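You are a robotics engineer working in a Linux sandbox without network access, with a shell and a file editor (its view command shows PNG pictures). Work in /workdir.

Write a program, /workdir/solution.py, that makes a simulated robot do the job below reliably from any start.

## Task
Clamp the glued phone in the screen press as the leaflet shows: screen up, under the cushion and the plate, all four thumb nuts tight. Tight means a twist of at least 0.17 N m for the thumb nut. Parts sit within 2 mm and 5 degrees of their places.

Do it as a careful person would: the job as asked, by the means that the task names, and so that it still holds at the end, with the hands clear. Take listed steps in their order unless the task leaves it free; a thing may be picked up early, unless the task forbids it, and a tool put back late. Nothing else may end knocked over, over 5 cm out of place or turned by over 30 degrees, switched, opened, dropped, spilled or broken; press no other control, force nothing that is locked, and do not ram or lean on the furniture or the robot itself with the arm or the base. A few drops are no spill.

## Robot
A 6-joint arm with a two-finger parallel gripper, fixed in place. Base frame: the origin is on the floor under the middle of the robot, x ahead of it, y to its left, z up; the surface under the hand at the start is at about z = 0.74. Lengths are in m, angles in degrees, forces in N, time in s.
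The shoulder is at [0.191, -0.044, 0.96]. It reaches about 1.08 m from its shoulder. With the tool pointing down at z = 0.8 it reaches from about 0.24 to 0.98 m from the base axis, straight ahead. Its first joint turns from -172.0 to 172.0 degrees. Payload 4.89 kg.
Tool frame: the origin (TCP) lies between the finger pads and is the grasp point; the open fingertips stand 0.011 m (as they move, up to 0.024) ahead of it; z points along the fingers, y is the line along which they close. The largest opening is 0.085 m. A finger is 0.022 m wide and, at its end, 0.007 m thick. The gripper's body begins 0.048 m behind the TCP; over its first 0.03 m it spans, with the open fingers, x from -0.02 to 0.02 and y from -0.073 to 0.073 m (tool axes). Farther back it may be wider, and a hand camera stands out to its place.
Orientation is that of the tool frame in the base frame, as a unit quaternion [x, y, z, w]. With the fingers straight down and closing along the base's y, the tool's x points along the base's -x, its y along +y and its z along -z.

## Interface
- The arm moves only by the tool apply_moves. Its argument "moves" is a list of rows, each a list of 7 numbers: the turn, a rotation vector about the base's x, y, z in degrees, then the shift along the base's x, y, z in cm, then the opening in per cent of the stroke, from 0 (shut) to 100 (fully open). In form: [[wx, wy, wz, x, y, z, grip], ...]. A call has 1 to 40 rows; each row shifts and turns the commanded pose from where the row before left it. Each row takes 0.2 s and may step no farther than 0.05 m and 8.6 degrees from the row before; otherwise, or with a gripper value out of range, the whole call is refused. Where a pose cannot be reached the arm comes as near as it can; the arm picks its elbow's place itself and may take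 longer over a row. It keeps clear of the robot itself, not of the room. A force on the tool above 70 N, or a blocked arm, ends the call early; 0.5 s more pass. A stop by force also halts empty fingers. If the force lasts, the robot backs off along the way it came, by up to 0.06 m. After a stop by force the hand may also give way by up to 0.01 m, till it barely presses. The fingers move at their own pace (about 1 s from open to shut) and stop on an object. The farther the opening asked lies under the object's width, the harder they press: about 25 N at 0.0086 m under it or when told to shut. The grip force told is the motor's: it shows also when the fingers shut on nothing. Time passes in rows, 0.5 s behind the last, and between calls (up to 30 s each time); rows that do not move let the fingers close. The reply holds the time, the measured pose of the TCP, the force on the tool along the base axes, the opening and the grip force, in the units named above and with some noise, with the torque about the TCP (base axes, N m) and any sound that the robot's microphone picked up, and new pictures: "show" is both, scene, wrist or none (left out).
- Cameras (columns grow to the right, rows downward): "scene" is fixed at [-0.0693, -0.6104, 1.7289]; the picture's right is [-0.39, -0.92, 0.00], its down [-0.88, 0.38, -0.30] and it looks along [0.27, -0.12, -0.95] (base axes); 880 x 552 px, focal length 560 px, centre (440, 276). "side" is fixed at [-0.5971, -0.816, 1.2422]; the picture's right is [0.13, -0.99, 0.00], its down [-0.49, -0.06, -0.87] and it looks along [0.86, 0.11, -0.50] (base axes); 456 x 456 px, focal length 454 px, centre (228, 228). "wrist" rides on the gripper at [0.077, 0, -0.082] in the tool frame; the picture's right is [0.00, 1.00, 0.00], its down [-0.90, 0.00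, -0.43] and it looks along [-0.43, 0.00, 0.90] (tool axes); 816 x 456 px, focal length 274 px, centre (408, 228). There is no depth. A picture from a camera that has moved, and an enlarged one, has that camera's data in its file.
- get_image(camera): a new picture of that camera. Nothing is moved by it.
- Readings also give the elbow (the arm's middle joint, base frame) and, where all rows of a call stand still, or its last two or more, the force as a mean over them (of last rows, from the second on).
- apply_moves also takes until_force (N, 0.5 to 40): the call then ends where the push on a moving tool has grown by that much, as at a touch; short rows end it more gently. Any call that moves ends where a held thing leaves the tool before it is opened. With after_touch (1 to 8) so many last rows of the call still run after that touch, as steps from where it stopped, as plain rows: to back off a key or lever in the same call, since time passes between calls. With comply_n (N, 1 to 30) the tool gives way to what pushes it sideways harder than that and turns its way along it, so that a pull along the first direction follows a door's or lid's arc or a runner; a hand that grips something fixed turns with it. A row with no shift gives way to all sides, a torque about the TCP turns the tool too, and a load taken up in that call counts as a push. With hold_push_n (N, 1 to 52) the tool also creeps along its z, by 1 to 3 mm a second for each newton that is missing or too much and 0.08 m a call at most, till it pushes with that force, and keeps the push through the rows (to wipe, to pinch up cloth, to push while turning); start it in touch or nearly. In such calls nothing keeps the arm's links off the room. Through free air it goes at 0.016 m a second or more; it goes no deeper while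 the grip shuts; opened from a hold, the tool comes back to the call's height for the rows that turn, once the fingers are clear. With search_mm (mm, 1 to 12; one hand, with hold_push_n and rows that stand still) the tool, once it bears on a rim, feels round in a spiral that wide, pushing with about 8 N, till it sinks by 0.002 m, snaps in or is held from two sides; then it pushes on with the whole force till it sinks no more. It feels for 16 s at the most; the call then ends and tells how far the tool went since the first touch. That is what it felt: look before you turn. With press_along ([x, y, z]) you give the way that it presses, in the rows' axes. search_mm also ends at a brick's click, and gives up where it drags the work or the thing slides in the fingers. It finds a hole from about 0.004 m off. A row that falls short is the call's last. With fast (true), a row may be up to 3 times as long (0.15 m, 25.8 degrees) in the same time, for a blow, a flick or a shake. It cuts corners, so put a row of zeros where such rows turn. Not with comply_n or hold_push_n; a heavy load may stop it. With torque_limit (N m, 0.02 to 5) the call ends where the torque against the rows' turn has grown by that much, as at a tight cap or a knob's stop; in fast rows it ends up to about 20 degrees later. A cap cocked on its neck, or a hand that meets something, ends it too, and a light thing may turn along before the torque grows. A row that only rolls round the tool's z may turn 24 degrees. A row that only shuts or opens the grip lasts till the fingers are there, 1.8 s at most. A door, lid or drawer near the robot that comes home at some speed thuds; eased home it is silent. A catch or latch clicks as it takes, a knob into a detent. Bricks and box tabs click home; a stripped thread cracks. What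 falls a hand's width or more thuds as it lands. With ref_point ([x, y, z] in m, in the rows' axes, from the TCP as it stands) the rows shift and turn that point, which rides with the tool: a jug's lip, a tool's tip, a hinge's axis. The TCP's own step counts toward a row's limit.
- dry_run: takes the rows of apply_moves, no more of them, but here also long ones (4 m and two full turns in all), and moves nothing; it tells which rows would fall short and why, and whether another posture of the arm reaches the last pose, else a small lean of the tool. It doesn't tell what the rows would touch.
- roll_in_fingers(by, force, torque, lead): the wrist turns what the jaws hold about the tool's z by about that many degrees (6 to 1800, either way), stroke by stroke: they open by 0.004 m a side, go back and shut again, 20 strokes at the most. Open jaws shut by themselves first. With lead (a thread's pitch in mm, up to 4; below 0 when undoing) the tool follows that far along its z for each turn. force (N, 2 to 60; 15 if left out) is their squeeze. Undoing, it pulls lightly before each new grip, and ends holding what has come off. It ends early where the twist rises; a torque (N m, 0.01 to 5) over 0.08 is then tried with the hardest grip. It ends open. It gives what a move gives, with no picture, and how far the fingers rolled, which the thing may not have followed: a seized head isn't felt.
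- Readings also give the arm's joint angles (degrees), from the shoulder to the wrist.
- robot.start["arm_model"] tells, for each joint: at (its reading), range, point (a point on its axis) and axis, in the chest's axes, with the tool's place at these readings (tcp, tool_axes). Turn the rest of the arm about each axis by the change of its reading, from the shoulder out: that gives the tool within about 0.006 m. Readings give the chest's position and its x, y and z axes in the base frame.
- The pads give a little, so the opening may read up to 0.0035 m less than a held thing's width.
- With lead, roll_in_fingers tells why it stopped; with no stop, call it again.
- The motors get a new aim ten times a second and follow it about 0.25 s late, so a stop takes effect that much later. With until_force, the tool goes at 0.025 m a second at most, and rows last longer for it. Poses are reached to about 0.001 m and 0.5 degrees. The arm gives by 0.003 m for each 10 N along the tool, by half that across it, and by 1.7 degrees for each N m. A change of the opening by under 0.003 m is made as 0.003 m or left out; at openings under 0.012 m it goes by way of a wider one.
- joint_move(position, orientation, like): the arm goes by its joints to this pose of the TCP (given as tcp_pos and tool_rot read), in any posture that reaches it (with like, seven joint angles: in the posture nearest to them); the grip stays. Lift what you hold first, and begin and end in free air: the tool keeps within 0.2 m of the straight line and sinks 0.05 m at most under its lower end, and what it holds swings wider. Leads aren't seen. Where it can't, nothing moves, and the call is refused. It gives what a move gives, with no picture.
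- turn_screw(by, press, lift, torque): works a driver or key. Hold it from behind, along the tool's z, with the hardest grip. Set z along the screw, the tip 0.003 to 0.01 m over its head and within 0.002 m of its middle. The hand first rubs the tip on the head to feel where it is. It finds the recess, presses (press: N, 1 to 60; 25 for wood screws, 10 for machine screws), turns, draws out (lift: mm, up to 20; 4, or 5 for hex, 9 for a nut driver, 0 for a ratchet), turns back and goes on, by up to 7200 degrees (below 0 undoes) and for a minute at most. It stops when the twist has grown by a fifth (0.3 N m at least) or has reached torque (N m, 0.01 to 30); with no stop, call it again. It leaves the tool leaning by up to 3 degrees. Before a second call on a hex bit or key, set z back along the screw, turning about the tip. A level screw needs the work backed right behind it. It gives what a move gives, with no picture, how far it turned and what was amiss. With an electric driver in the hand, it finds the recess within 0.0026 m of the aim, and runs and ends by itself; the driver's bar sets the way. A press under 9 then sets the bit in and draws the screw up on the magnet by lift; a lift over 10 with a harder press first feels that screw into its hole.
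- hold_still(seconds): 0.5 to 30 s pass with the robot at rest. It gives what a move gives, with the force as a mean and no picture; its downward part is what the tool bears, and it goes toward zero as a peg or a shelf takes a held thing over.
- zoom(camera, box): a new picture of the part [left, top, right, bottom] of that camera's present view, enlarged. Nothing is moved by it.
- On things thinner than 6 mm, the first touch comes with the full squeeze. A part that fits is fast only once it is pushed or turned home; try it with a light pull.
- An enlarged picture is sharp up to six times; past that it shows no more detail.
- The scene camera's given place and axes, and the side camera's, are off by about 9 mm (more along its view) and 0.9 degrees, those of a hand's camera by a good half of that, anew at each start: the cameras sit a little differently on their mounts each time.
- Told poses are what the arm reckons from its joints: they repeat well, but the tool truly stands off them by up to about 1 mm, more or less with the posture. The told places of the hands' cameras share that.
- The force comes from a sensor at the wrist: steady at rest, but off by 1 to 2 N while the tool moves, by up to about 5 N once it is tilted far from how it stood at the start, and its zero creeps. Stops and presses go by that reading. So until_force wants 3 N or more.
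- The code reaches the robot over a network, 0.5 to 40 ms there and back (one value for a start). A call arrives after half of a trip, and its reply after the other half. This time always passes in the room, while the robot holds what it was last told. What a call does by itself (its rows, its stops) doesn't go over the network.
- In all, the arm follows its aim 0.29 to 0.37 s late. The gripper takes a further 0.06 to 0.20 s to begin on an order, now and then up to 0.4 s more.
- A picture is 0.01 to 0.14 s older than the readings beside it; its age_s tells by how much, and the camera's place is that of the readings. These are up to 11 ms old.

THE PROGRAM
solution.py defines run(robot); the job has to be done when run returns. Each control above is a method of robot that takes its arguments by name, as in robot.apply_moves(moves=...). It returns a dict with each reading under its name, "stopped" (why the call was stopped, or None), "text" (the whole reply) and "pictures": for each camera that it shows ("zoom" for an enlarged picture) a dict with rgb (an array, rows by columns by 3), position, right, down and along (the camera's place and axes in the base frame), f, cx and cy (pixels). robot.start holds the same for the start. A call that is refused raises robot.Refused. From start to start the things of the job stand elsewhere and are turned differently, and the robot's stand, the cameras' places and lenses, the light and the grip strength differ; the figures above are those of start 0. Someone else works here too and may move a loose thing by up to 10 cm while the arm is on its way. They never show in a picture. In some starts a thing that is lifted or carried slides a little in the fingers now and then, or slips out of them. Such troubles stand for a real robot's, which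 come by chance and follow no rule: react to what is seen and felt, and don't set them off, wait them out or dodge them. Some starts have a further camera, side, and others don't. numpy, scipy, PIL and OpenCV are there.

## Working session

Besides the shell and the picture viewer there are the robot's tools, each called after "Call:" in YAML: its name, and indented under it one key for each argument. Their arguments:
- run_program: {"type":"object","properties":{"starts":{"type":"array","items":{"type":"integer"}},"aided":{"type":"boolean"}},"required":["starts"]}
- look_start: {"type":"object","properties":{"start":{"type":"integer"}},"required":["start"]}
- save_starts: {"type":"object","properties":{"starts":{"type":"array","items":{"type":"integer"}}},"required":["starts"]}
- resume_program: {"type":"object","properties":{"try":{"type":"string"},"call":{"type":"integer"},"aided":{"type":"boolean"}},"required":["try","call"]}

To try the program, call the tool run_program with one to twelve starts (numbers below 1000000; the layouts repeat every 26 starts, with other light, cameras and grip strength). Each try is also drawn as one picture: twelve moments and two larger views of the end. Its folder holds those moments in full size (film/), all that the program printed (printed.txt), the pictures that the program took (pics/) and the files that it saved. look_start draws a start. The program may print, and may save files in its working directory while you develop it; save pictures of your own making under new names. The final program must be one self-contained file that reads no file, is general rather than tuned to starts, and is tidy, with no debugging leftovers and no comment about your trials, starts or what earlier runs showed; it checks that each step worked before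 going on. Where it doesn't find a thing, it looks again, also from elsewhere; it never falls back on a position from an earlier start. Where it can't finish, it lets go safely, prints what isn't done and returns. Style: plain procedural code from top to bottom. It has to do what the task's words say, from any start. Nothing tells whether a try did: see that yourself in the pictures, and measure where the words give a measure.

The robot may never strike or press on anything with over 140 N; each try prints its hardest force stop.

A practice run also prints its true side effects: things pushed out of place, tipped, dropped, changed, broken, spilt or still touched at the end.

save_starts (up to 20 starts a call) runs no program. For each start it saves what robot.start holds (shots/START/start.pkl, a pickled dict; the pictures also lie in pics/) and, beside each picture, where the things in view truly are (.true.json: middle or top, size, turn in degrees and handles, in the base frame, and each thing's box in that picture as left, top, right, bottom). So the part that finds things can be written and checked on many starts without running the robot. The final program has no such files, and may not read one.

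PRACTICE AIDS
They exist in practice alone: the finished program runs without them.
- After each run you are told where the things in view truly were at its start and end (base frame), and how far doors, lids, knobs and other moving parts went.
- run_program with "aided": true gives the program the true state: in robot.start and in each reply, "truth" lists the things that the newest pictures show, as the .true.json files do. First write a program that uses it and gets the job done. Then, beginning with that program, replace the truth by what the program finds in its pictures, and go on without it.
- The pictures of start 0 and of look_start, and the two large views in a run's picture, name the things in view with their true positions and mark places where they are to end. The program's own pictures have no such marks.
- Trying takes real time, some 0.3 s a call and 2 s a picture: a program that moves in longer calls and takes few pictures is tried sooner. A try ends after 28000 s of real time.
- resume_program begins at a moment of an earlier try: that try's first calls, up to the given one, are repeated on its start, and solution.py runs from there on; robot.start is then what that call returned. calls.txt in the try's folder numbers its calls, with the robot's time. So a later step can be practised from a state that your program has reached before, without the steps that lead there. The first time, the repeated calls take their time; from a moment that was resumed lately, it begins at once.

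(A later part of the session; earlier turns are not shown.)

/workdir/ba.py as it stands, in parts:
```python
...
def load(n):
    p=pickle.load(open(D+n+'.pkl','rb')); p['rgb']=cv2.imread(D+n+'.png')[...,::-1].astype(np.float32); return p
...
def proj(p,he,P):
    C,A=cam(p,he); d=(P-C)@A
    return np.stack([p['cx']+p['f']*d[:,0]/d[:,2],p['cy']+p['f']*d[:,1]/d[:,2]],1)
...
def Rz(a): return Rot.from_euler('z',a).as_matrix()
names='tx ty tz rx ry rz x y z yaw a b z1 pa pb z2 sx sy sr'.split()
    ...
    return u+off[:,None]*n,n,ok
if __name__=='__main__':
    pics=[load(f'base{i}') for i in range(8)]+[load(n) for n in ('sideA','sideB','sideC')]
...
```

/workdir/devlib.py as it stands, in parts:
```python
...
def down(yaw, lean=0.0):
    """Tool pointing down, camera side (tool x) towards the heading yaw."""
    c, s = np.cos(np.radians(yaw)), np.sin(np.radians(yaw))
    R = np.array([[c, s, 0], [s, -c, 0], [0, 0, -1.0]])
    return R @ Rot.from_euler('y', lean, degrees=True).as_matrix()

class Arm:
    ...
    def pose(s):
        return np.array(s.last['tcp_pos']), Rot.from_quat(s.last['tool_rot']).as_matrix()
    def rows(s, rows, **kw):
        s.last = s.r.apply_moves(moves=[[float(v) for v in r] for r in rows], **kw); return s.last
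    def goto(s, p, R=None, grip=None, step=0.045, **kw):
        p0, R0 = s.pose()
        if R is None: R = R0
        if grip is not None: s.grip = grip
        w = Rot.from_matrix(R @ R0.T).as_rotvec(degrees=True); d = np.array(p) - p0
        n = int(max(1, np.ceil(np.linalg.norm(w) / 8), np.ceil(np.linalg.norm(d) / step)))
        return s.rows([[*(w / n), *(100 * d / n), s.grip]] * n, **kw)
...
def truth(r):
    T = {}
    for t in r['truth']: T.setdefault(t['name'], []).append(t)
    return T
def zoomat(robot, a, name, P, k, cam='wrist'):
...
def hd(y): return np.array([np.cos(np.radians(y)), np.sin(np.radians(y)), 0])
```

```bash
cd /workdir; cat > rect.py <<'E'
from ba import *
q=pickle.load(open('q6.pkl','rb')); he=np.array([q[k] for k in names[:6]])
def rect(p,o,ex,ey,xr,yr,s,grid=5,he=he):
    xs=np.arange(xr[0],xr[1],1/s)+.5/s; ys=np.arange(yr[1],yr[0],-1/s)-.5/s
    X,Y=np.meshgrid(xs,ys); P=o+X.reshape(-1,1)*ex/1000+Y.reshape(-1,1)*ey/1000
    u=(proj(p,he,P)-.5).reshape(*X.shape,2).astype(np.float32)
    im=cv2.remap(p['rgb'],u[...,0],u[...,1],cv2.INTER_CUBIC); im=(255*(im/255).clip(0,1)**.7).astype(np.uint8)[...,::-1].copy(); ov=im.copy()
    for x in range(int(np.ceil(xr[0]/grid))*grid,int(xr[1]),grid):
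        c=int((x-xr[0])*s); cv2.line(ov,(c,0),(c,9999),(0,0,255),1); cv2.putText(im,str(x),(c+1,10),0,.35,(0,255,255)); cv2.putText(ov,str(x),(c+1,10),0,.35,(0,255,255))
    for y in range(int(np.ceil(yr[0]/grid))*grid,int(yr[1]),grid):
        c=int((yr[1]-y)*s); cv2.line(ov,(0,c),(9999,c),(0,0,255),1); cv2.putText(im,str(y),(0,c-1),0,.35,(0,255,255)); cv2.putText(ov,str(y),(0,c-1),0,.35,(0,255,255))
    return cv2.addWeighted(im,.7,ov,.3,0)
def tile(L,n,name):
    h=max(a.shape[0] for a in L); w=max(a.shape[1] for a in L)
    L=[cv2.copyMakeBorder(a,0,h-a.shape[0],0,w-a.shape[1],0) for a in L]
    while len(L)%n: L.append(L[0]*0)
    cv2.imwrite(name,np.vstack([np.hstack(L[i:i+n]) for i in range(0,len(L),n)]))
if __name__=='__main__':
    R=Rz(q['yaw']); o=np.array([q['x'],q['y'],q['z']]); ex,ey,ez=R.T
    L=[]
    p=load('sideAz'); h=np.array([-3.76,2.24,-3.89,-4.36,14.52,-3.59])/1000
    L.append(rect(p,o-ez*.001+ey*(-.034),ex,ez,(-85,-35),(0,50),9,he=h))
    L.append(rect(p,o-ez*.001+ey*(.030),ex,ez,(-85,-35),(5,55),9,he=h))
    p=load('sideBz'); h=np.array([-1.38,3.04,-4.86,-0.05,5.06,-5.88])/1000
    L.append(rect(p,o-ez*.001+ex*(-.0724),ey,ez,(-55,-5),(5,55),9,he=h))
    p=load('base6'); h=np.array([-1.48,3.63,-4.41,-0.29,5.78,-4.55])/1000
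    L.append(rect(p,o+ez*.030,ex,ey,(35,85),(-50,0),9,he=h))
    L.append(rect(p,o+ez*.015,ex,ey,(35,85),(0,50),9,he=h))
    L.append(rect(p,o+ez*.015,ex,ey,(-85,-35),(0,50),9,he=h))
    tile(L,3,'v/a.jpg')
E
python3 rect.py
```

```text
(no output)
```

View /workdir/v/a.jpg

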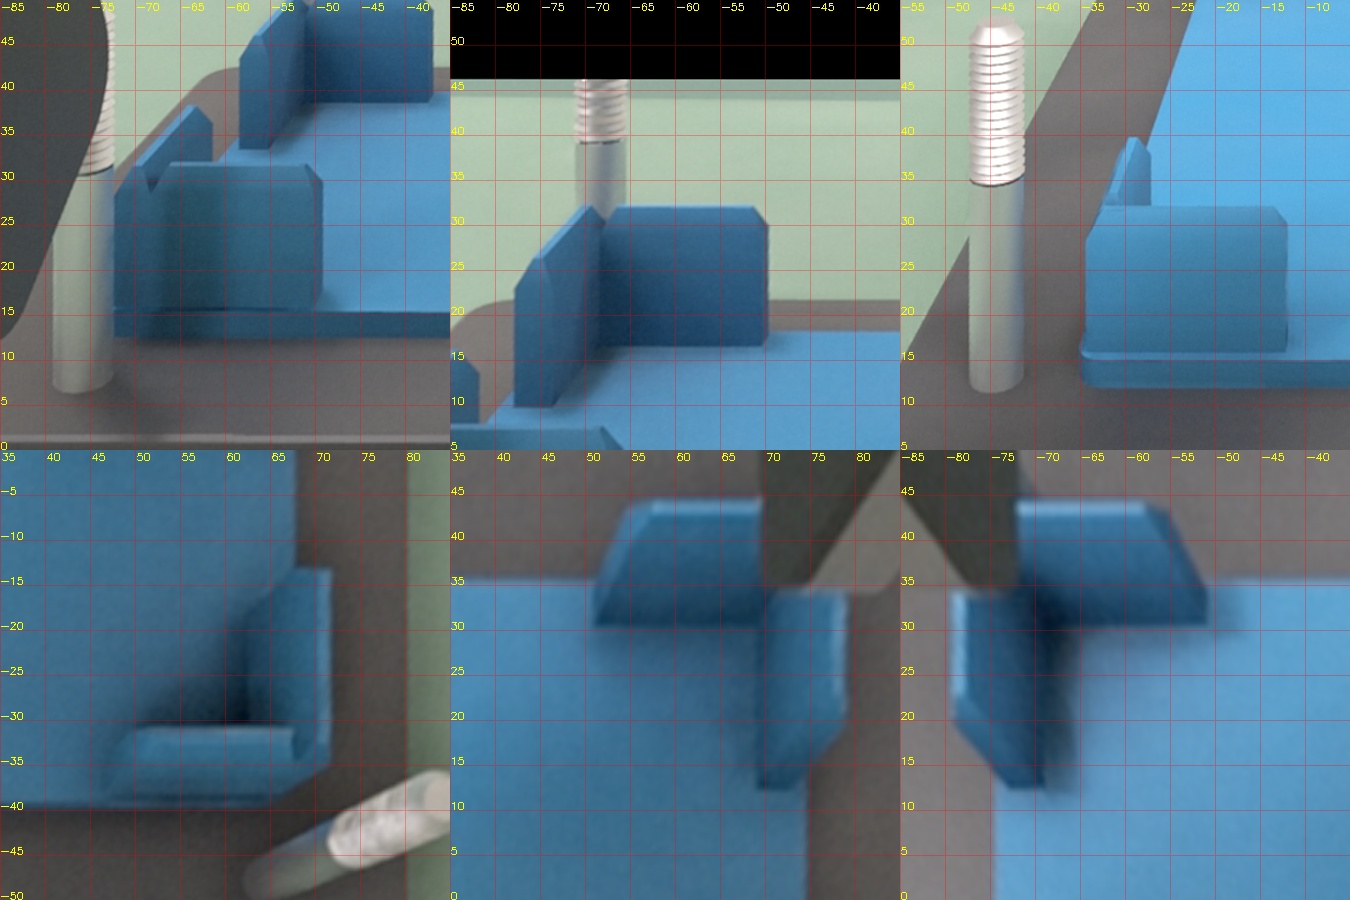

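```bash
cd /workdir; cat > r2.py <<'E'
from rect import *
ez=np.array([0,0,1.]); L=[]
he=np.array([-1.5,2.8,-4.3,-4.5,5.5,-5.3])/1000
p=load('nutside'); o=np.array([.5925,-.524,.7405]); C=cam(p,he)[0]; d=(o-C)*[1,1,0]; d/=np.linalg.norm(d); n=np.cross(d,ez)
L.append(rect(p,o,n,ez,(-20,20),(-10,30),11,he=he))
for k in (0,1): L.append(rect(load(f'nuts{k}'),o+ez*.015,np.array([1.,0,0]),np.array([0,1.,0]),(-20,20),(-20,20),11,he=he))
tile(L,3,'v/a.jpg'); A=cv2.imread('v/a.jpg'); L=[]
ex,ey,_=Rz(np.radians(-44)).T; o=np.array([.5465,-.221,.7405])
L.append(rect(load('plat0'),o+ez*.006,ex,ey,(-95,95),(-65,65),3.47,10,he=he))
L.append(rect(load('plat1'),o+ez*.032,ex,ey,(-47.5,47.5),(-32,32),6.94,5,he=he))
ex,ey,_=Rz(np.radians(-150)).T; o=np.array([.4495,-.672,.7405])
L.append(rect(load('phon0'),o+ez*.010,ex,ey,(-75,75),(-40,40),4.4,10,he=he))
ex,ey,_=Rz(np.radians(101)).T; o=np.array([.6845,-.633,.7405])
L.append(rect(load('cush0'),o+ez*.009,ex,ey,(-75,75),(-40,40),4.4,10,he=he))
tile(L,2,'v/b.jpg'); B=cv2.imread('v/b.jpg')
cv2.imwrite('v/a.jpg',np.vstack([A[:,:1320],cv2.resize(B,(1320,B.shape[0]))]))
E
python3 r2.py
```

```text
(no output)
```

View /workdir/v/a.jpg

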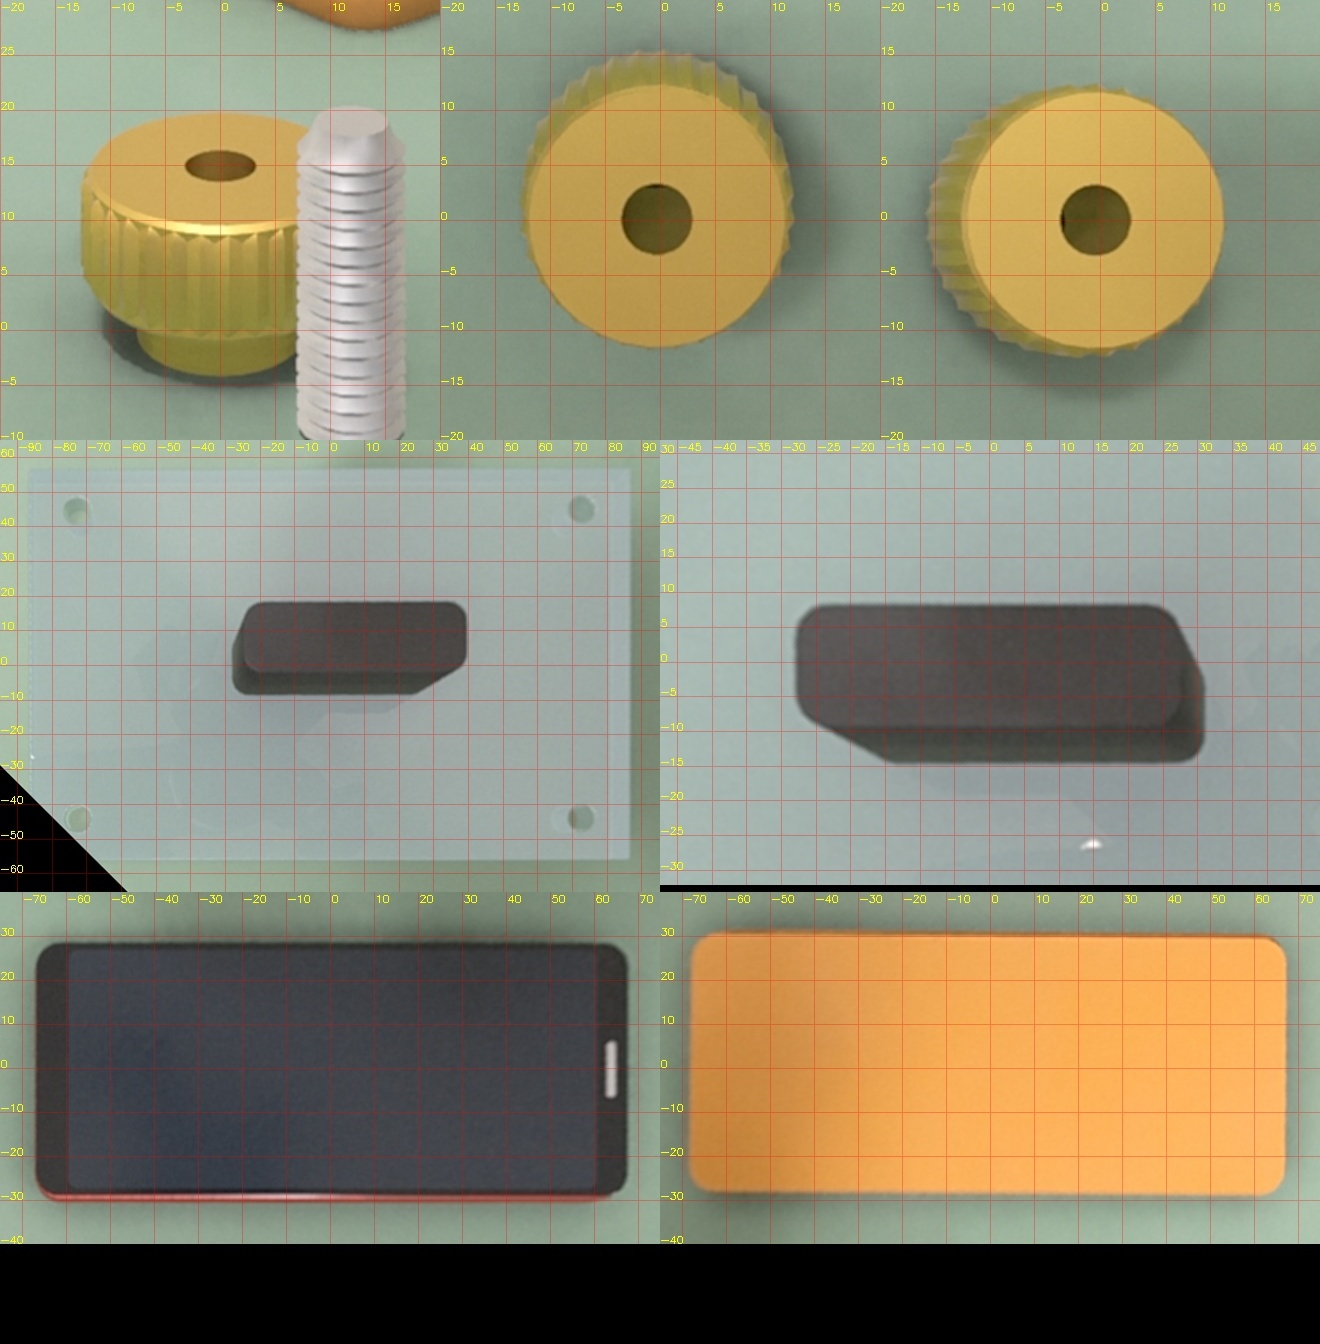

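```bash
cd /workdir; cat >> devlib.py <<'E'
_log = open('log.txt', 'w')
def log(*a): print(*a, file=_log, flush=True)
def brief(r):
    skip = ('chest', 'elbow', 'joint', 'tool_rot')
    return ' | '.join(l for l in r['text'].split('\n') if not l.startswith(skip))
def still(a, n=2, **kw): return a.rows([[0]*6+[a.grip]]*n, **kw)
def grip(a, w):
    a.grip = float(np.clip(w / .0853 * 100, 0, 100)); return a.rows([[0]*6+[a.grip]])
def touch(a, depth, f=4, step=.001):
    n = int(depth / step); return a.rows([[0,0,0,0,0,-step*100,a.grip]]*n, until_force=f)
def tr(r, name): return [(t['centre'], t['yaw'], t['tilt']) for t in r['truth'] if t['name'] == name]
E
cat > e3.py <<'E'
def run(robot):
    a = Arm(robot)
    B = np.array([.4355, -.475, .74]); by = -42.2 + 180
    a.goto([.4, -.5, .9], down(by))
    for nm, c, yaw, wo, zg, zp in (('phone', [.4495, -.672], 210, .075, .7612, .015), ('cush', [.6845, -.633], 101, .075, .7612, .025), ('plate', [.5465, -.221], 136, .04, .775, .034)):
        a.goto([*c, .86], down(yaw), grip=wo / .0853 * 100); a.goto([*c, zg + .01]); a.goto([*c, zg]); still(a)
        log(nm, 'grip', brief(grip(a, 0)))
        a.goto([*c, .85]); log(brief(still(a, 3)))
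        zoomat(robot, a, nm + '_held', a.pose()[0] + [0, 0, -.02], 1)
        a.goto([*B[:2], .85], down(by)); a.goto([*B[:2], zg + (.06 if nm == 'plate' else .045)]); still(a)
        zoomat(robot, a, nm + '_over', a.pose()[0] + [0, 0, -.02], 1)
        if nm == 'plate':
            zoomat(robot, a, nm + '_overz', B + hd(by) * .072 + [0, 0, .055], 1.5)
        r = touch(a, .038); log('touch', brief(r), 'expected z', zg + zp)
        if a.pose()[0][2] > zg + zp + .004:
            r = a.rows([[0]*6+[a.grip]]*4, hold_push_n=10, search_mm=4); log('search', brief(r))
            r = touch(a, .025); log('touch', brief(r), 'expected z', zg + zp)
        log(brief(grip(a, wo - .004)))
        a.goto([*B[:2], .87]); r = still(a, show='wrist'); log(r['truth'])
        zoomat(robot, a, nm + '_in', B, 1.5)
    S = B + hd(by) * .0724 + hd(by + 90) * .0442
    c = [.5921, -.5236]
    a.goto([*c, .86], down(by), grip=45); a.goto([*c, .775]); a.goto([*c, .7685]); still(a)
    log('nut grip', brief(grip(a, 0)))
    a.goto([*c, .85]); still(a); zoomat(robot, a, 'nut_held', a.pose()[0] + [0, 0, -.02], 4)
    a.goto([*S[:2], .85]); a.goto([*S[:2], .836]); still(a); zoomat(robot, a, 'nut_over', a.pose()[0] + [0, 0, -.03], 4)
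    r = touch(a, .025); log('touch', brief(r))
    zoomat(robot, a, 'nut_touch', a.pose()[0] + [0, 0, -.03], 4)
    r = a.rows([[0]*6+[a.grip]]*4, hold_push_n=8, search_mm=3); log('search', brief(r))
    zoomat(robot, a, 'nut_search', a.pose()[0] + [0, 0, -.03], 4)
    for k in range(4):
        r = a.last = robot.roll_in_fingers(by=1800, force=15, torque=.25, lead=1); log('roll', r['text'], r['stopped'])
        z = robot.get_image(camera='wrist'); log(tr(z, 'thumb nut'), tr(z, 'press base'), tr(z, 'press plate'))
        zoomat(robot, a, f'nut_roll{k}', a.pose()[0] + [0, 0, -.03], 3)
        if 'twist' in r['text'] or 'tight' in r['text']: break
    a.grip = 45
    a.goto(a.pose()[0] + [0, 0, .06])
E
cat devlib.py e3.py > solution.py
```

```text
(no output)
```

Call:
run_program:
  starts: [6]
  aided: true

```text
start 6: the program ran to its end; ended at 296 s after 83 calls; force stops 0; side effects: none; picture: runs/005_start6/film.png
truly, at the start (base frame, m): press base middle [0.435, -0.476, 0.767], turned -42.0 degrees; glued phone middle [0.449, -0.673, 0.745], turned -150.0 degrees; press cushion middle [0.684, -0.634, 0.744], turned 101.0 degrees; press plate middle [0.546, -0.222, 0.756], turned -44.0 degrees; thumb nut middle [0.653, -0.438, 0.747], turned 128.0 degrees; thumb nut middle [0.592, -0.525, 0.747], turned -71.0 degrees; thumb nut middle [0.697, -0.316, 0.747], turned -144.0 degrees; thumb nut middle [0.688, -0.263, 0.747], turned 121.0 degrees
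truly, at the end (base frame, m): press base middle [0.435, -0.476, 0.767], turned -42.0 degrees; glued phone middle [0.436, -0.475, 0.762], turned 138.0 degrees; press cushion middle [0.436, -0.476, 0.772], turned 138.0 degrees; press plate middle [0.434, -0.477, 0.798], turned -42.0 degrees; thumb nut middle [0.653, -0.438, 0.747], turned 128.0 degrees; thumb nut middle [0.353, -0.46, 0.79], turned -134.0 degrees; thumb nut middle [0.697, -0.316, 0.747], turned -144.0 degrees; thumb nut middle [0.688, -0.263, 0.747], turned 121.0 degrees
```

```bash
cd /workdir/runs/005_start6; grep -v -E "^(chest|elbow|joint angles|tool_rot)" log.txt | cut -c1-620; python3 -c "
import cv2,numpy as np
L=[cv2.imread(n+'.png') for n in ['phone_over','cush_over','plate_held','plate_over','plate_in','nut_over','nut_touch','nut_roll0']]
cv2.imwrite('/workdir/v/a.jpg',np.vstack([np.hstack(L[j:j+2]) for j in (0,2,4,6)]))"
```

```text
phone grip time_s: 9.7 | tcp_pos: [0.4494, -0.6722, 0.7616] | contact_force: [-0.2, 0.1, 0.4] | mean force: [-0.14, -0.09, 0.25] | torque: [0.11, -0.04, 0.04] | gripper_width: 0.0592 | gripper_force: 29.5
time_s: 12.0 | tcp_pos: [0.4492, -0.6717, 0.8499] | contact_force: [-0.1, -0.1, -2.0] | mean force: [-0.12, -0.15, -1.92] | torque: [0.02, -0.01, -0.01] | gripper_width: 0.0592 | gripper_force: 29.7
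touch time_s: 21.1 | tcp_pos: [0.4359, -0.4756, 0.79] | contact_force: [0.9, -1.3, -0.4] | torque: [0.06, 0.01, 0.01] | gripper_width: 0.0592 | gripper_force: 29.5 | stopped in row 20: the force on the tool changed by as much as was asked; the commanded pose now lies on the row's line, as far along as the tool got expected z 0.7762
search time_s: 24.2 | tcp_pos: [0.436, -0.4753, 0.7783] | contact_force: [-0.6, 0.7, 1.0] | mean force: [0.46, -0.82, 3.71] | torque: [-0.1, -0.06, 0.0] | gripper_width: 0.0588 | gripper_force: 29.5 | the tool went since the first touch: [0.0, 0.0002, -0.0095] | stopped in row 4: it sank and bears again, or is held from two sides; the commanded pose is now the measured one
touch time_s: 25.5 | tcp_pos: [0.436, -0.4753, 0.7783] | contact_force: [-0.8, 0.0, 0.2] | torque: [-0.14, -0.21, 0.02] | gripper_width: 0.0588 | gripper_force: 29.6 | stopped in row 4: the force on the tool changed by as much as was asked; the commanded pose now lies on the row's line, as far along as the tool got expected z 0.7762
time_s: 26.5 | tcp_pos: [0.436, -0.4754, 0.7783] | contact_force: [-0.3, 0.2, 0.1] | mean force: [-0.27, 0.07, 0.25] | torque: [-0.02, -0.05, 0.01] | gripper_width: 0.0716 | gripper_force: 0.0
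[{'name': 'press base', 'centre': [0.435, -0.476, 0.767], 'size': [0.18, 0.112, 0.053], 'yaw': -42.0, 'tilt': 0, 'foot_top_z': [0.74, 0.793]}, {'name': 'glued phone', 'centre': [0.435, -0.475, 0.762], 'size': [0.136, 0.059, 0.01], 'yaw': 138.0, 'tilt': 0, 'foot_top_z': [0.757, 0.767]}, {'name': 'press cushion', 'centre': [0.684, -0.634, 0.744], 'size': [0.136, 0.059, 0.009], 'yaw': 101.0, 'tilt': 0, 'foot_top_z': [0.74, 0.749]}, {'name': 'press plate', 'centre': [0.546, -0.222, 0.756], 'size': [0.172, 0.112, 0.032], 'yaw': -44.0, 'tilt': 0, 'foot_top_z': [0.74, 0.772]}, {'name': 'thumb nut', 'centre': [0.653, -0.
cush grip time_s: 36.1 | tcp_pos: [0.684, -0.633, 0.7624] | contact_force: [0.1, -0.4, 3.0] | mean force: [-0.03, -0.33, 1.73] | torque: [0.07, 0.03, -0.01] | gripper_width: 0.0572 | gripper_force: 28.8
time_s: 38.4 | tcp_pos: [0.6846, -0.6331, 0.8495] | contact_force: [-0.1, -0.2, -0.7] | mean force: [-0.13, -0.14, -0.68] | torque: [0.04, -0.02, -0.01] | gripper_width: 0.0572 | gripper_force: 29.4
touch time_s: 46.4 | tcp_pos: [0.4356, -0.4748, 0.7922] | contact_force: [-0.8, 0.1, 0.5] | torque: [0.05, -0.06, 0.02] | gripper_width: 0.0572 | gripper_force: 29.0 | stopped in row 17: the force on the tool changed by as much as was asked; the commanded pose now lies on the row's line, as far along as the tool got expected z 0.7862
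search time_s: 57.9 | tcp_pos: [0.4342, -0.4751, 0.7894] | contact_force: [-0.8, 1.5, 1.3] | mean force: [-0.37, 0.2, 7.43] | torque: [-0.01, 0.04, -0.01] | gripper_width: 0.0568 | gripper_force: 29.0 | the tool went since the first touch: [-0.0011, -0.0003, -0.0018] | stopped in row 4: it sank and bears again, or is held from two sides; the commanded pose is now the measured one
touch time_s: 59.1 | tcp_pos: [0.4341, -0.4752, 0.7894] | contact_force: [-0.5, 0.1, 0.8] | torque: [0.01, 0.03, -0.02] | gripper_width: 0.0568 | gripper_force: 29.2 | stopped in row 3: the force on the tool changed by as much as was asked; the commanded pose now lies on the row's line, as far along as the tool got expected z 0.7862
time_s: 60.3 | tcp_pos: [0.4341, -0.4752, 0.7894] | contact_force: [0.3, -0.3, 0.5] | mean force: [-0.05, -0.11, 0.47] | torque: [0.05, 0.04, 0.01] | gripper_width: 0.0708 | gripper_force: 0.0
[{'name': 'press base', 'centre': [0.435, -0.476, 0.767], 'size': [0.18, 0.112, 0.053], 'yaw': -42.0, 'tilt': 0, 'foot_top_z': [0.74, 0.793]}, {'name': 'glued phone', 'centre': [0.436, -0.475, 0.762], 'size': [0.136, 0.059, 0.01], 'yaw': 138.0, 'tilt': 0, 'foot_top_z': [0.757, 0.767]}, {'name': 'press cushion', 'centre': [0.436, -0.476, 0.771], 'size': [0.136, 0.059, 0.009], 'yaw': 138.0, 'tilt': 0, 'foot_top_z': [0.767, 0.776]}, {'name': 'press plate', 'centre': [0.546, -0.222, 0.756], 'size': [0.172, 0.112, 0.032], 'yaw': -44.0, 'tilt': 0, 'foot_top_z': [0.74, 0.772]}, {'name': 'thumb nut', 'centre': [0.653, -0
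plate grip time_s: 69.1 | tcp_pos: [0.5461, -0.2208, 0.7752] | contact_force: [-1.7, 1.9, 4.2] | mean force: [-0.34, 0.53, 0.59] | torque: [-0.07, 0.05, -0.01] | gripper_width: 0.018 | gripper_force: 29.7
time_s: 71.4 | tcp_pos: [0.5469, -0.2217, 0.8499] | contact_force: [0.3, -0.5, -2.2] | mean force: [0.36, -0.45, -2.03] | torque: [0.08, 0.05, -0.02] | gripper_width: 0.018 | gripper_force: 29.9
touch time_s: 81.8 | tcp_pos: [0.436, -0.4754, 0.8113] | contact_force: [-0.2, -0.2, -1.7] | torque: [0.04, -0.02, 0.01] | gripper_width: 0.018 | gripper_force: 29.9 | stopped in row 28: the force on the tool changed by as much as was asked; the commanded pose now lies on the row's line, as far along as the tool got expected z 0.809
time_s: 83.1 | tcp_pos: [0.4361, -0.4755, 0.8114] | contact_force: [-0.2, -0.4, 0.2] | mean force: [-0.07, -0.25, -0.2] | torque: [0.06, -0.02, 0.0] | gripper_width: 0.0364 | gripper_force: 0.1
[{'name': 'press base', 'centre': [0.435, -0.476, 0.767], 'size': [0.18, 0.112, 0.053], 'yaw': -42.0, 'tilt': 0, 'foot_top_z': [0.74, 0.793]}, {'name': 'glued phone', 'centre': [0.436, -0.475, 0.762], 'size': [0.136, 0.059, 0.01], 'yaw': 138.0, 'tilt': 0, 'foot_top_z': [0.757, 0.767]}, {'name': 'press cushion', 'centre': [0.436, -0.476, 0.771], 'size': [0.136, 0.059, 0.009], 'yaw': 138.0, 'tilt': 0, 'foot_top_z': [0.767, 0.776]}, {'name': 'press plate', 'centre': [0.437, -0.476, 0.792], 'size': [0.172, 0.112, 0.032], 'yaw': -42.0, 'tilt': 0, 'foot_top_z': [0.776, 0.808]}, {'name': 'thumb nut', 'centre': [0.653, -
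nut grip time_s: 90.9 | tcp_pos: [0.5917, -0.5241, 0.7689] | contact_force: [0.3, -0.4, 0.3] | mean force: [0.04, -0.45, 0.22] | torque: [0.05, 0.06, 0.01] | gripper_width: 0.0248 | gripper_force: 29.9
touch time_s: 100.8 | tcp_pos: [0.3528, -0.4596, 0.8211] | contact_force: [0.0, -0.4, 0.4] | torque: [0.06, 0.06, 0.02] | gripper_width: 0.0248 | gripper_force: 29.8 | stopped in row 17: the force on the tool changed by as much as was asked; the commanded pose now lies on the row's line, as far along as the tool got
search time_s: 106.5 | tcp_pos: [0.3522, -0.4598, 0.8182] | contact_force: [0.5, 0.1, 0.6] | mean force: [-1.17, 0.43, 7.25] | torque: [-0.07, 0.0, -0.02] | gripper_width: 0.0244 | gripper_force: 29.9 | the tool went since the first touch: [-0.0001, 0.0, -0.0004] | stopped in row 4: it sank and bears again, or is held from two sides; the commanded pose is now the measured one
roll time_s: 171.8
tcp_pos: [0.3526, -0.4593, 0.8161]
contact_force: [-0.3, -0.1, -0.3]
mean force: [-0.05, -0.06, -0.28]
torque: [0.0, -0.04, 0.0]
gripper_width: 0.0372
gripper_force: 0.0
fingers rolled: 1080.0
strokes: 7 None
[([0.653, -0.438, 0.747], 128.0, 0), ([0.353, -0.46, 0.794], -57.0, 0), ([0.697, -0.316, 0.747], -144.0, 0), ([0.688, -0.263, 0.747], 121.0, 0)] [([0.435, -0.476, 0.767], -42.0, 0)] [([0.437, -0.476, 0.792], -42.0, 0)]
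roll time_s: 235.2
tcp_pos: [0.3521, -0.4591, 0.8138]
contact_force: [0.0, -0.4, 0.2]
mean force: [-0.14, -0.24, 0.17]
torque: [0.06, 0.01, 0.0]
gripper_width: 0.0372
gripper_force: 0.1
fingers rolled: 900.0
strokes: 6 None
[([0.653, -0.438, 0.747], 128.0, 0), ([0.353, -0.46, 0.792], 124.0, 0), ([0.697, -0.316, 0.747], -144.0, 0), ([0.688, -0.263, 0.747], 121.0, 0)] [([0.436, -0.476, 0.767], -42.0, 0)] [([0.437, -0.476, 0.792], -42.0, 0)]
roll time_s: 294.9
tcp_pos: [0.3526, -0.4605, 0.813]
contact_force: [0.0, 0.1, 0.5]
mean force: [0.02, -0.06, 0.39]
torque: [-0.02, 0.01, 0.01]
gripper_width: 0.0369
gripper_force: 0.0
fingers rolled: 633.0
strokes: 6
stopped: the twist at the wrist rose to the torque asked for the twist at the wrist rose to the torque asked for
[([0.653, -0.438, 0.747], 128.0, 0), ([0.353, -0.46, 0.79], -134.0, 0), ([0.697, -0.316, 0.747], -144.0, 0), ([0.688, -0.263, 0.747], 121.0, 0)] [([0.435, -0.476, 0.767], -42.0, 0)] [([0.434, -0.477, 0.798], -42.0, 8)]
```

View /workdir/v/a.jpg

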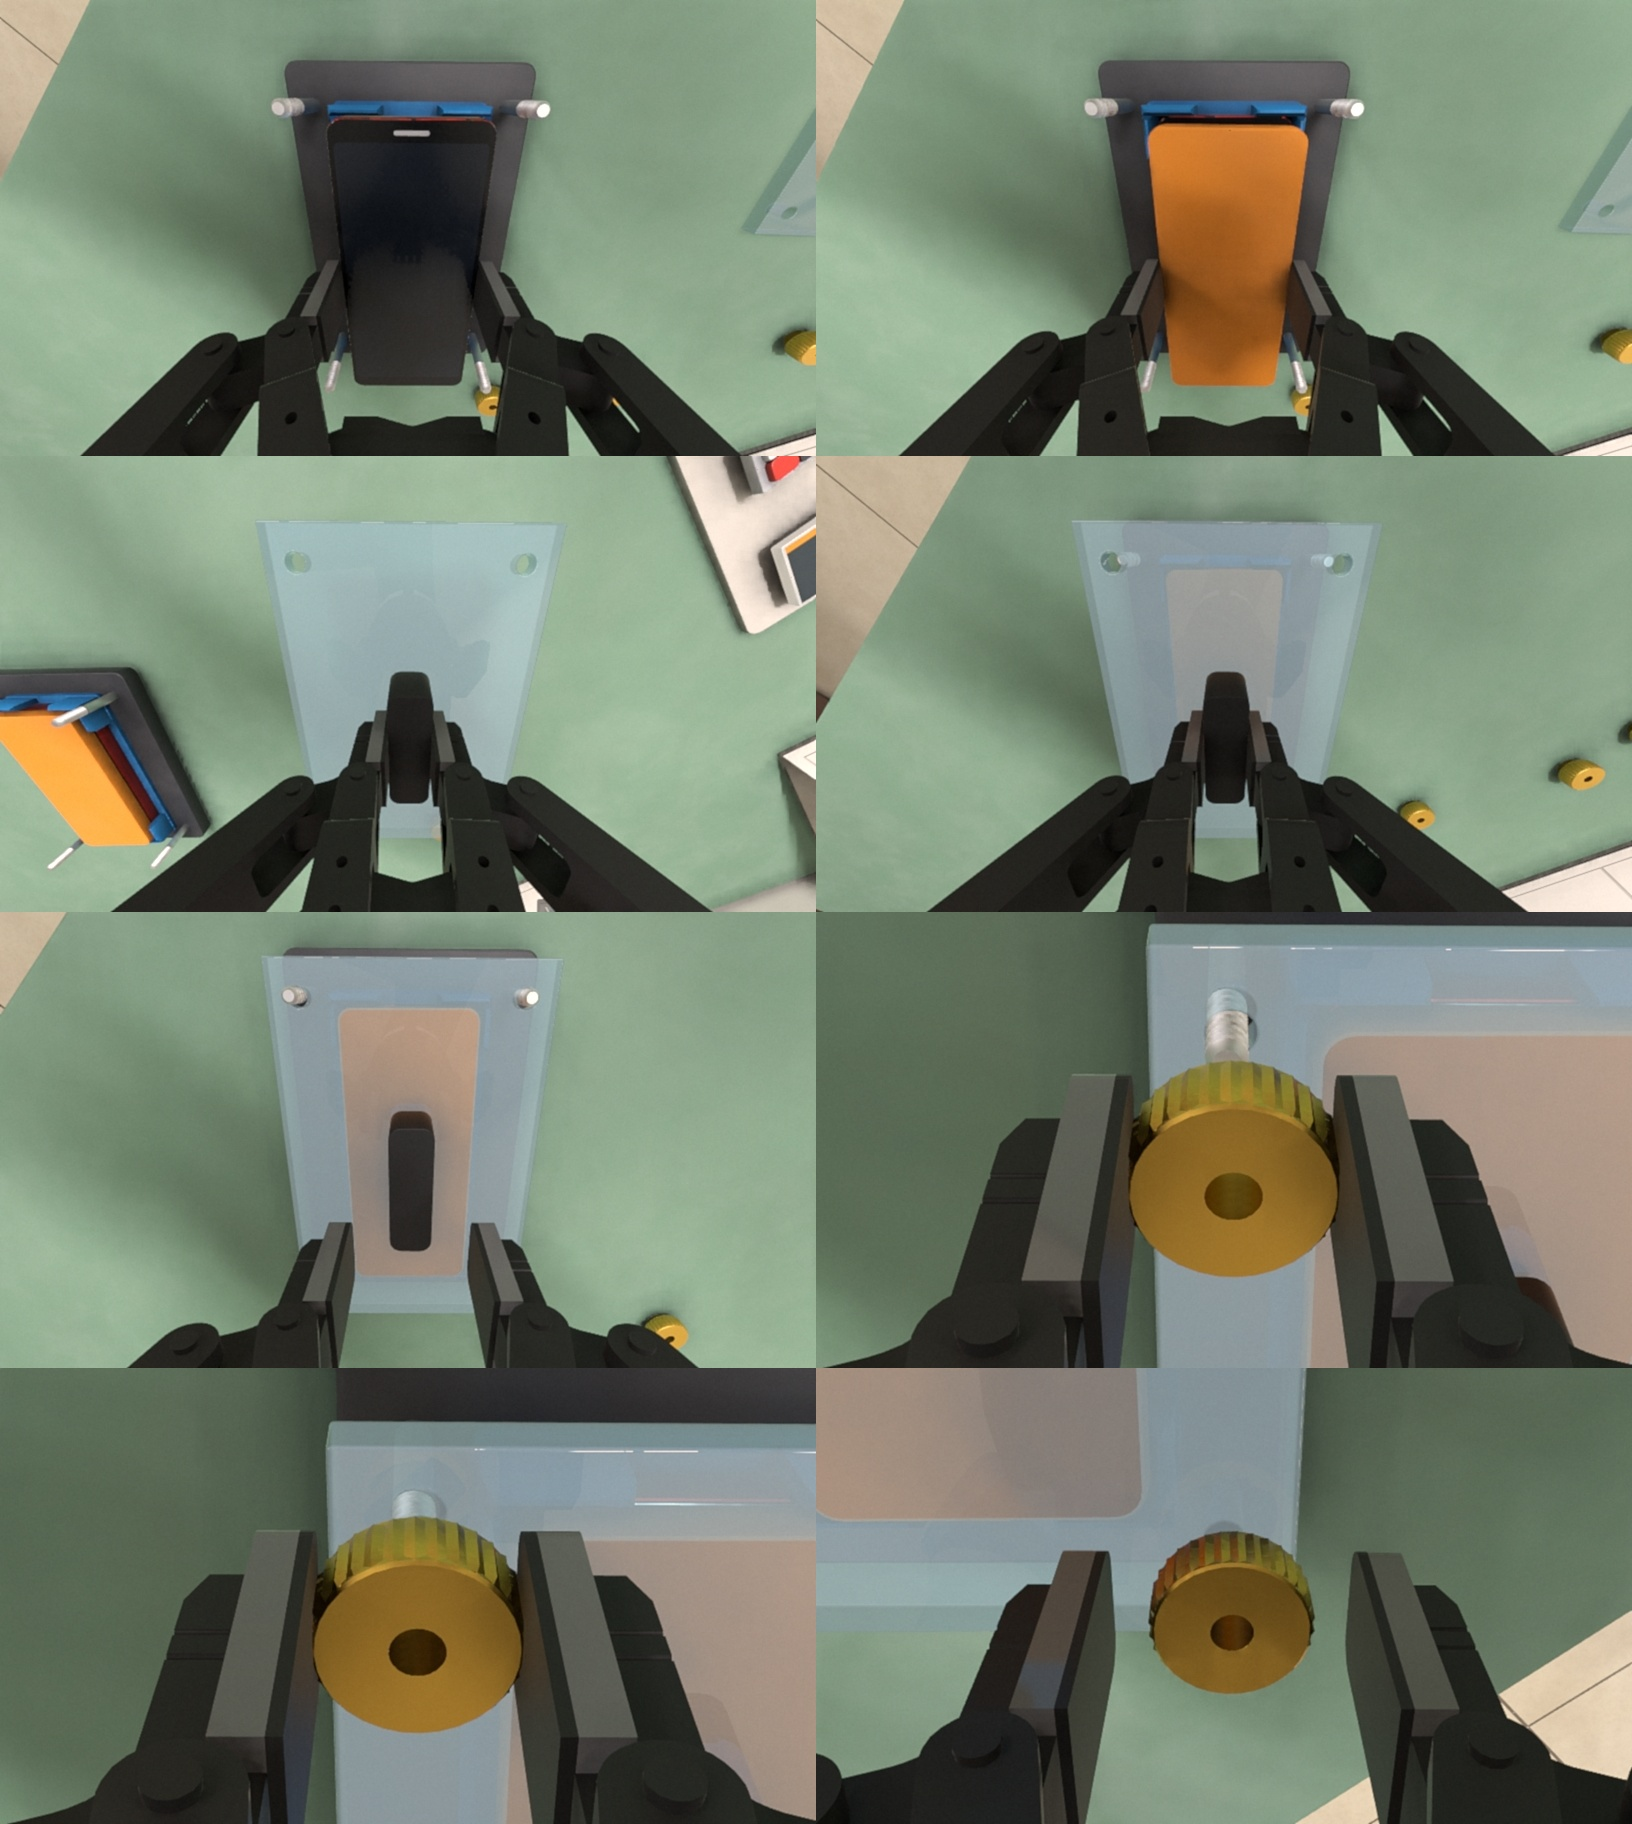

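```bash
cd /workdir; ls -l --time-style=full-iso runs/005_start6/{solution.py,film.png,phone_held.png,nut_search.png,nut_roll0.png,nut_roll2.png} solution.py | cut -c30-; cat > e4.py <<'E'
def polar(c):
    d = np.array(c[:2]) - [.06, 0]; return np.hypot(*d), np.degrees(np.arctan2(d[1], d[0]))
def run(robot):
    a = Arm(robot); T = truth(robot.start)
    B = np.array(T['press base'][0]['centre']); r0, az = polar(B)
    log(robot.start['joint angles'])
    if robot.start['joint angles'][1] < -60:
        j1 = az - 14
        p = np.array([.06, 0, 1.05]) + hd(az) * .55
        q = Rot.from_matrix(down(j1 + 180)).as_quat()
        try:
            a.last = robot.joint_move(position=list(p), orientation=list(q), like=[j1, 0, 0, 105, 105, 90, 0]); log(a.last['text'])
        except robot.Refused as e: log('refused', e)
    a.goto(np.array([.06, 0, .95]) + hd(az) * .6, down(az + 180))
    for name, top in (('press cushion', .749), ('glued phone', .75), ('press plate', .772)):
        c = np.array(T[name][0]['centre']); r, az = polar(c); j1 = az - np.degrees(np.arcsin(.134 / r))
        R = down(j1 + 90); ax = hd(j1 + 90); R = Rot.from_rotvec(-ax * 25, degrees=True).as_matrix() @ R
        tip = lambda z: np.array([c[0], c[1], z]) - R[:, 2] * .024
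        a.goto(tip(.85), R, grip=0); a.goto(tip(top + .012)); log(name, brief(still(a)), a.last['joint angles'])
        log(brief(touch(a, .02, 4)))
        d = -hd(az) * .5
        r = a.rows([[0, 0, 0, *d, 0]] * 12, hold_push_n=6, press_along=[0, 0, -1], show='wrist'); log(brief(r), T[name][0]['centre'], T[name][0]['yaw'], tr(r, name))
        a.goto(a.pose()[0] + [0, 0, .08]); r = still(a, show='both'); log(tr(r, name))
    b = T['press base'][0]; r, az = polar(B)
    S = min((B + hd(b['yaw']) * .0724 * i + hd(b['yaw'] + 90) * .0442 * j for i in (1, -1) for j in (1, -1)), key=lambda s: polar(s)[0])
    a.goto([*S[:2], .87], down(az + 180), grip=30); a.goto([*S[:2], .802]); log(brief(grip(a, 0)))
    for k in range(4):
        r = a.rows([[0, 0, 0, *(-hd(az) * .5), 0]] * 4, show='wrist'); log(brief(r), tr(r, 'press base'))
    grip(a, .025); a.goto(a.pose()[0] + [0, 0, .1])
E
cat devlib.py e4.py > solution.py
```

```text
367 1970-01-01 00:00:00.000000000 +0000 runs/005_start6/film.png
897 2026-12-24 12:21:24.551634448 +0000 runs/005_start6/nut_roll0.png
505 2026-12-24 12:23:36.951628502 +0000 runs/005_start6/nut_roll2.png
881 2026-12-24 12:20:18.423637418 +0000 runs/005_start6/nut_search.png
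180 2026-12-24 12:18:25.571642486 +0000 runs/005_start6/phone_held.png
335 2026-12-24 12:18:14.034149085 +0000 runs/005_start6/solution.py
335 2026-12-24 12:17:54.742850496 +0000 solution.py
```

Call:
run_program:
  starts: [1,21]
  aided: true

```text
start 1: the program ran to its end; ended at 47 s after 32 calls; force stops 0; side effects: none; picture: runs/006_start1/film.png
truly, at the start (base frame, m): press base middle [0.111, -0.688, 0.767], turned 65.0 degrees; glued phone middle [-0.06, -0.835, 0.745], turned -102.0 degrees; press cushion middle [0.095, -0.94, 0.744], turned -154.0 degrees; press plate middle [0.221, -0.475, 0.756], turned 173.0 degrees; thumb nut middle [0.181, -0.821, 0.747], turned 16.0 degrees; thumb nut middle [0.341, -0.713, 0.747], turned -130.0 degrees; thumb nut middle [0.27, -0.819, 0.747], turned 62.0 degrees; thumb nut middle [0.312, -0.852, 0.747], turned 48.0 degrees
truly, at the end (base frame, m): press base middle [0.111, -0.688, 0.767], turned 65.0 degrees; glued phone middle [-0.06, -0.835, 0.745], turned -102.0 degrees; press cushion middle [0.095, -0.94, 0.744], turned -154.0 degrees; press plate middle [0.221, -0.475, 0.756], turned 173.0 degrees; thumb nut middle [0.181, -0.821, 0.747], turned 16.0 degrees; thumb nut middle [0.341, -0.713, 0.747], turned -130.0 degrees; thumb nut middle [0.27, -0.819, 0.747], turned 62.0 degrees; thumb nut middle [0.312, -0.852, 0.747], turned 48.0 degrees

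start 21: the program ran to its end; ended at 57 s after 31 calls; force stops 0; side effects: none; picture: runs/006_start21/film.png
truly, at the start (base frame, m): press base middle [0.573, -0.744, 0.767], turned 52.0 degrees; glued phone middle [0.793, -0.592, 0.745], turned -101.0 degrees; press cushion middle [0.527, -0.503, 0.744], turned -31.0 degrees; press plate middle [0.759, -0.325, 0.756], turned -168.0 degrees; thumb nut middle [0.607, -0.395, 0.747], turned 157.0 degrees; thumb nut middle [0.834, -0.152, 0.747], turned 54.0 degrees; thumb nut middle [0.864, -0.2, 0.747], turned 85.0 degrees; thumb nut middle [0.696, -0.17, 0.747], turned 157.0 degrees; new keypad middle [0.678, -0.04, 0.757], turned -90.0 degrees; small parts mat middle [0.72, -0.04, 0.746], turned -90.0 degrees; new screen middle [0.762, -0.04, 0.756], turned -90.0 degrees; worn keypad middle [0.694, 0.12, 0.77], turned -90.0 degrees; front shell middle [0.72, 0.12, 0.77], turned -90.0 degrees; cracked screen middle [0.746, 0.12, 0.769], turned -90.0 degrees
truly, at the end (base frame, m): press base middle [0.553, -0.682, 0.767], turned 68.0 degrees; glued phone middle [0.749, -0.558, 0.745], turned -100.0 degrees; press cushion middle [0.495, -0.468, 0.744], turned -31.0 degrees; press plate middle [0.706, -0.3, 0.756], turned -166.0 degrees; thumb nut middle [0.607, -0.395, 0.747], turned 157.0 degrees; thumb nut middle [0.834, -0.152, 0.747], turned 54.0 degrees; thumb nut middle [0.864, -0.2, 0.747], turned 85.0 degrees; thumb nut middle [0.696, -0.17, 0.747], turned 157.0 degrees
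```

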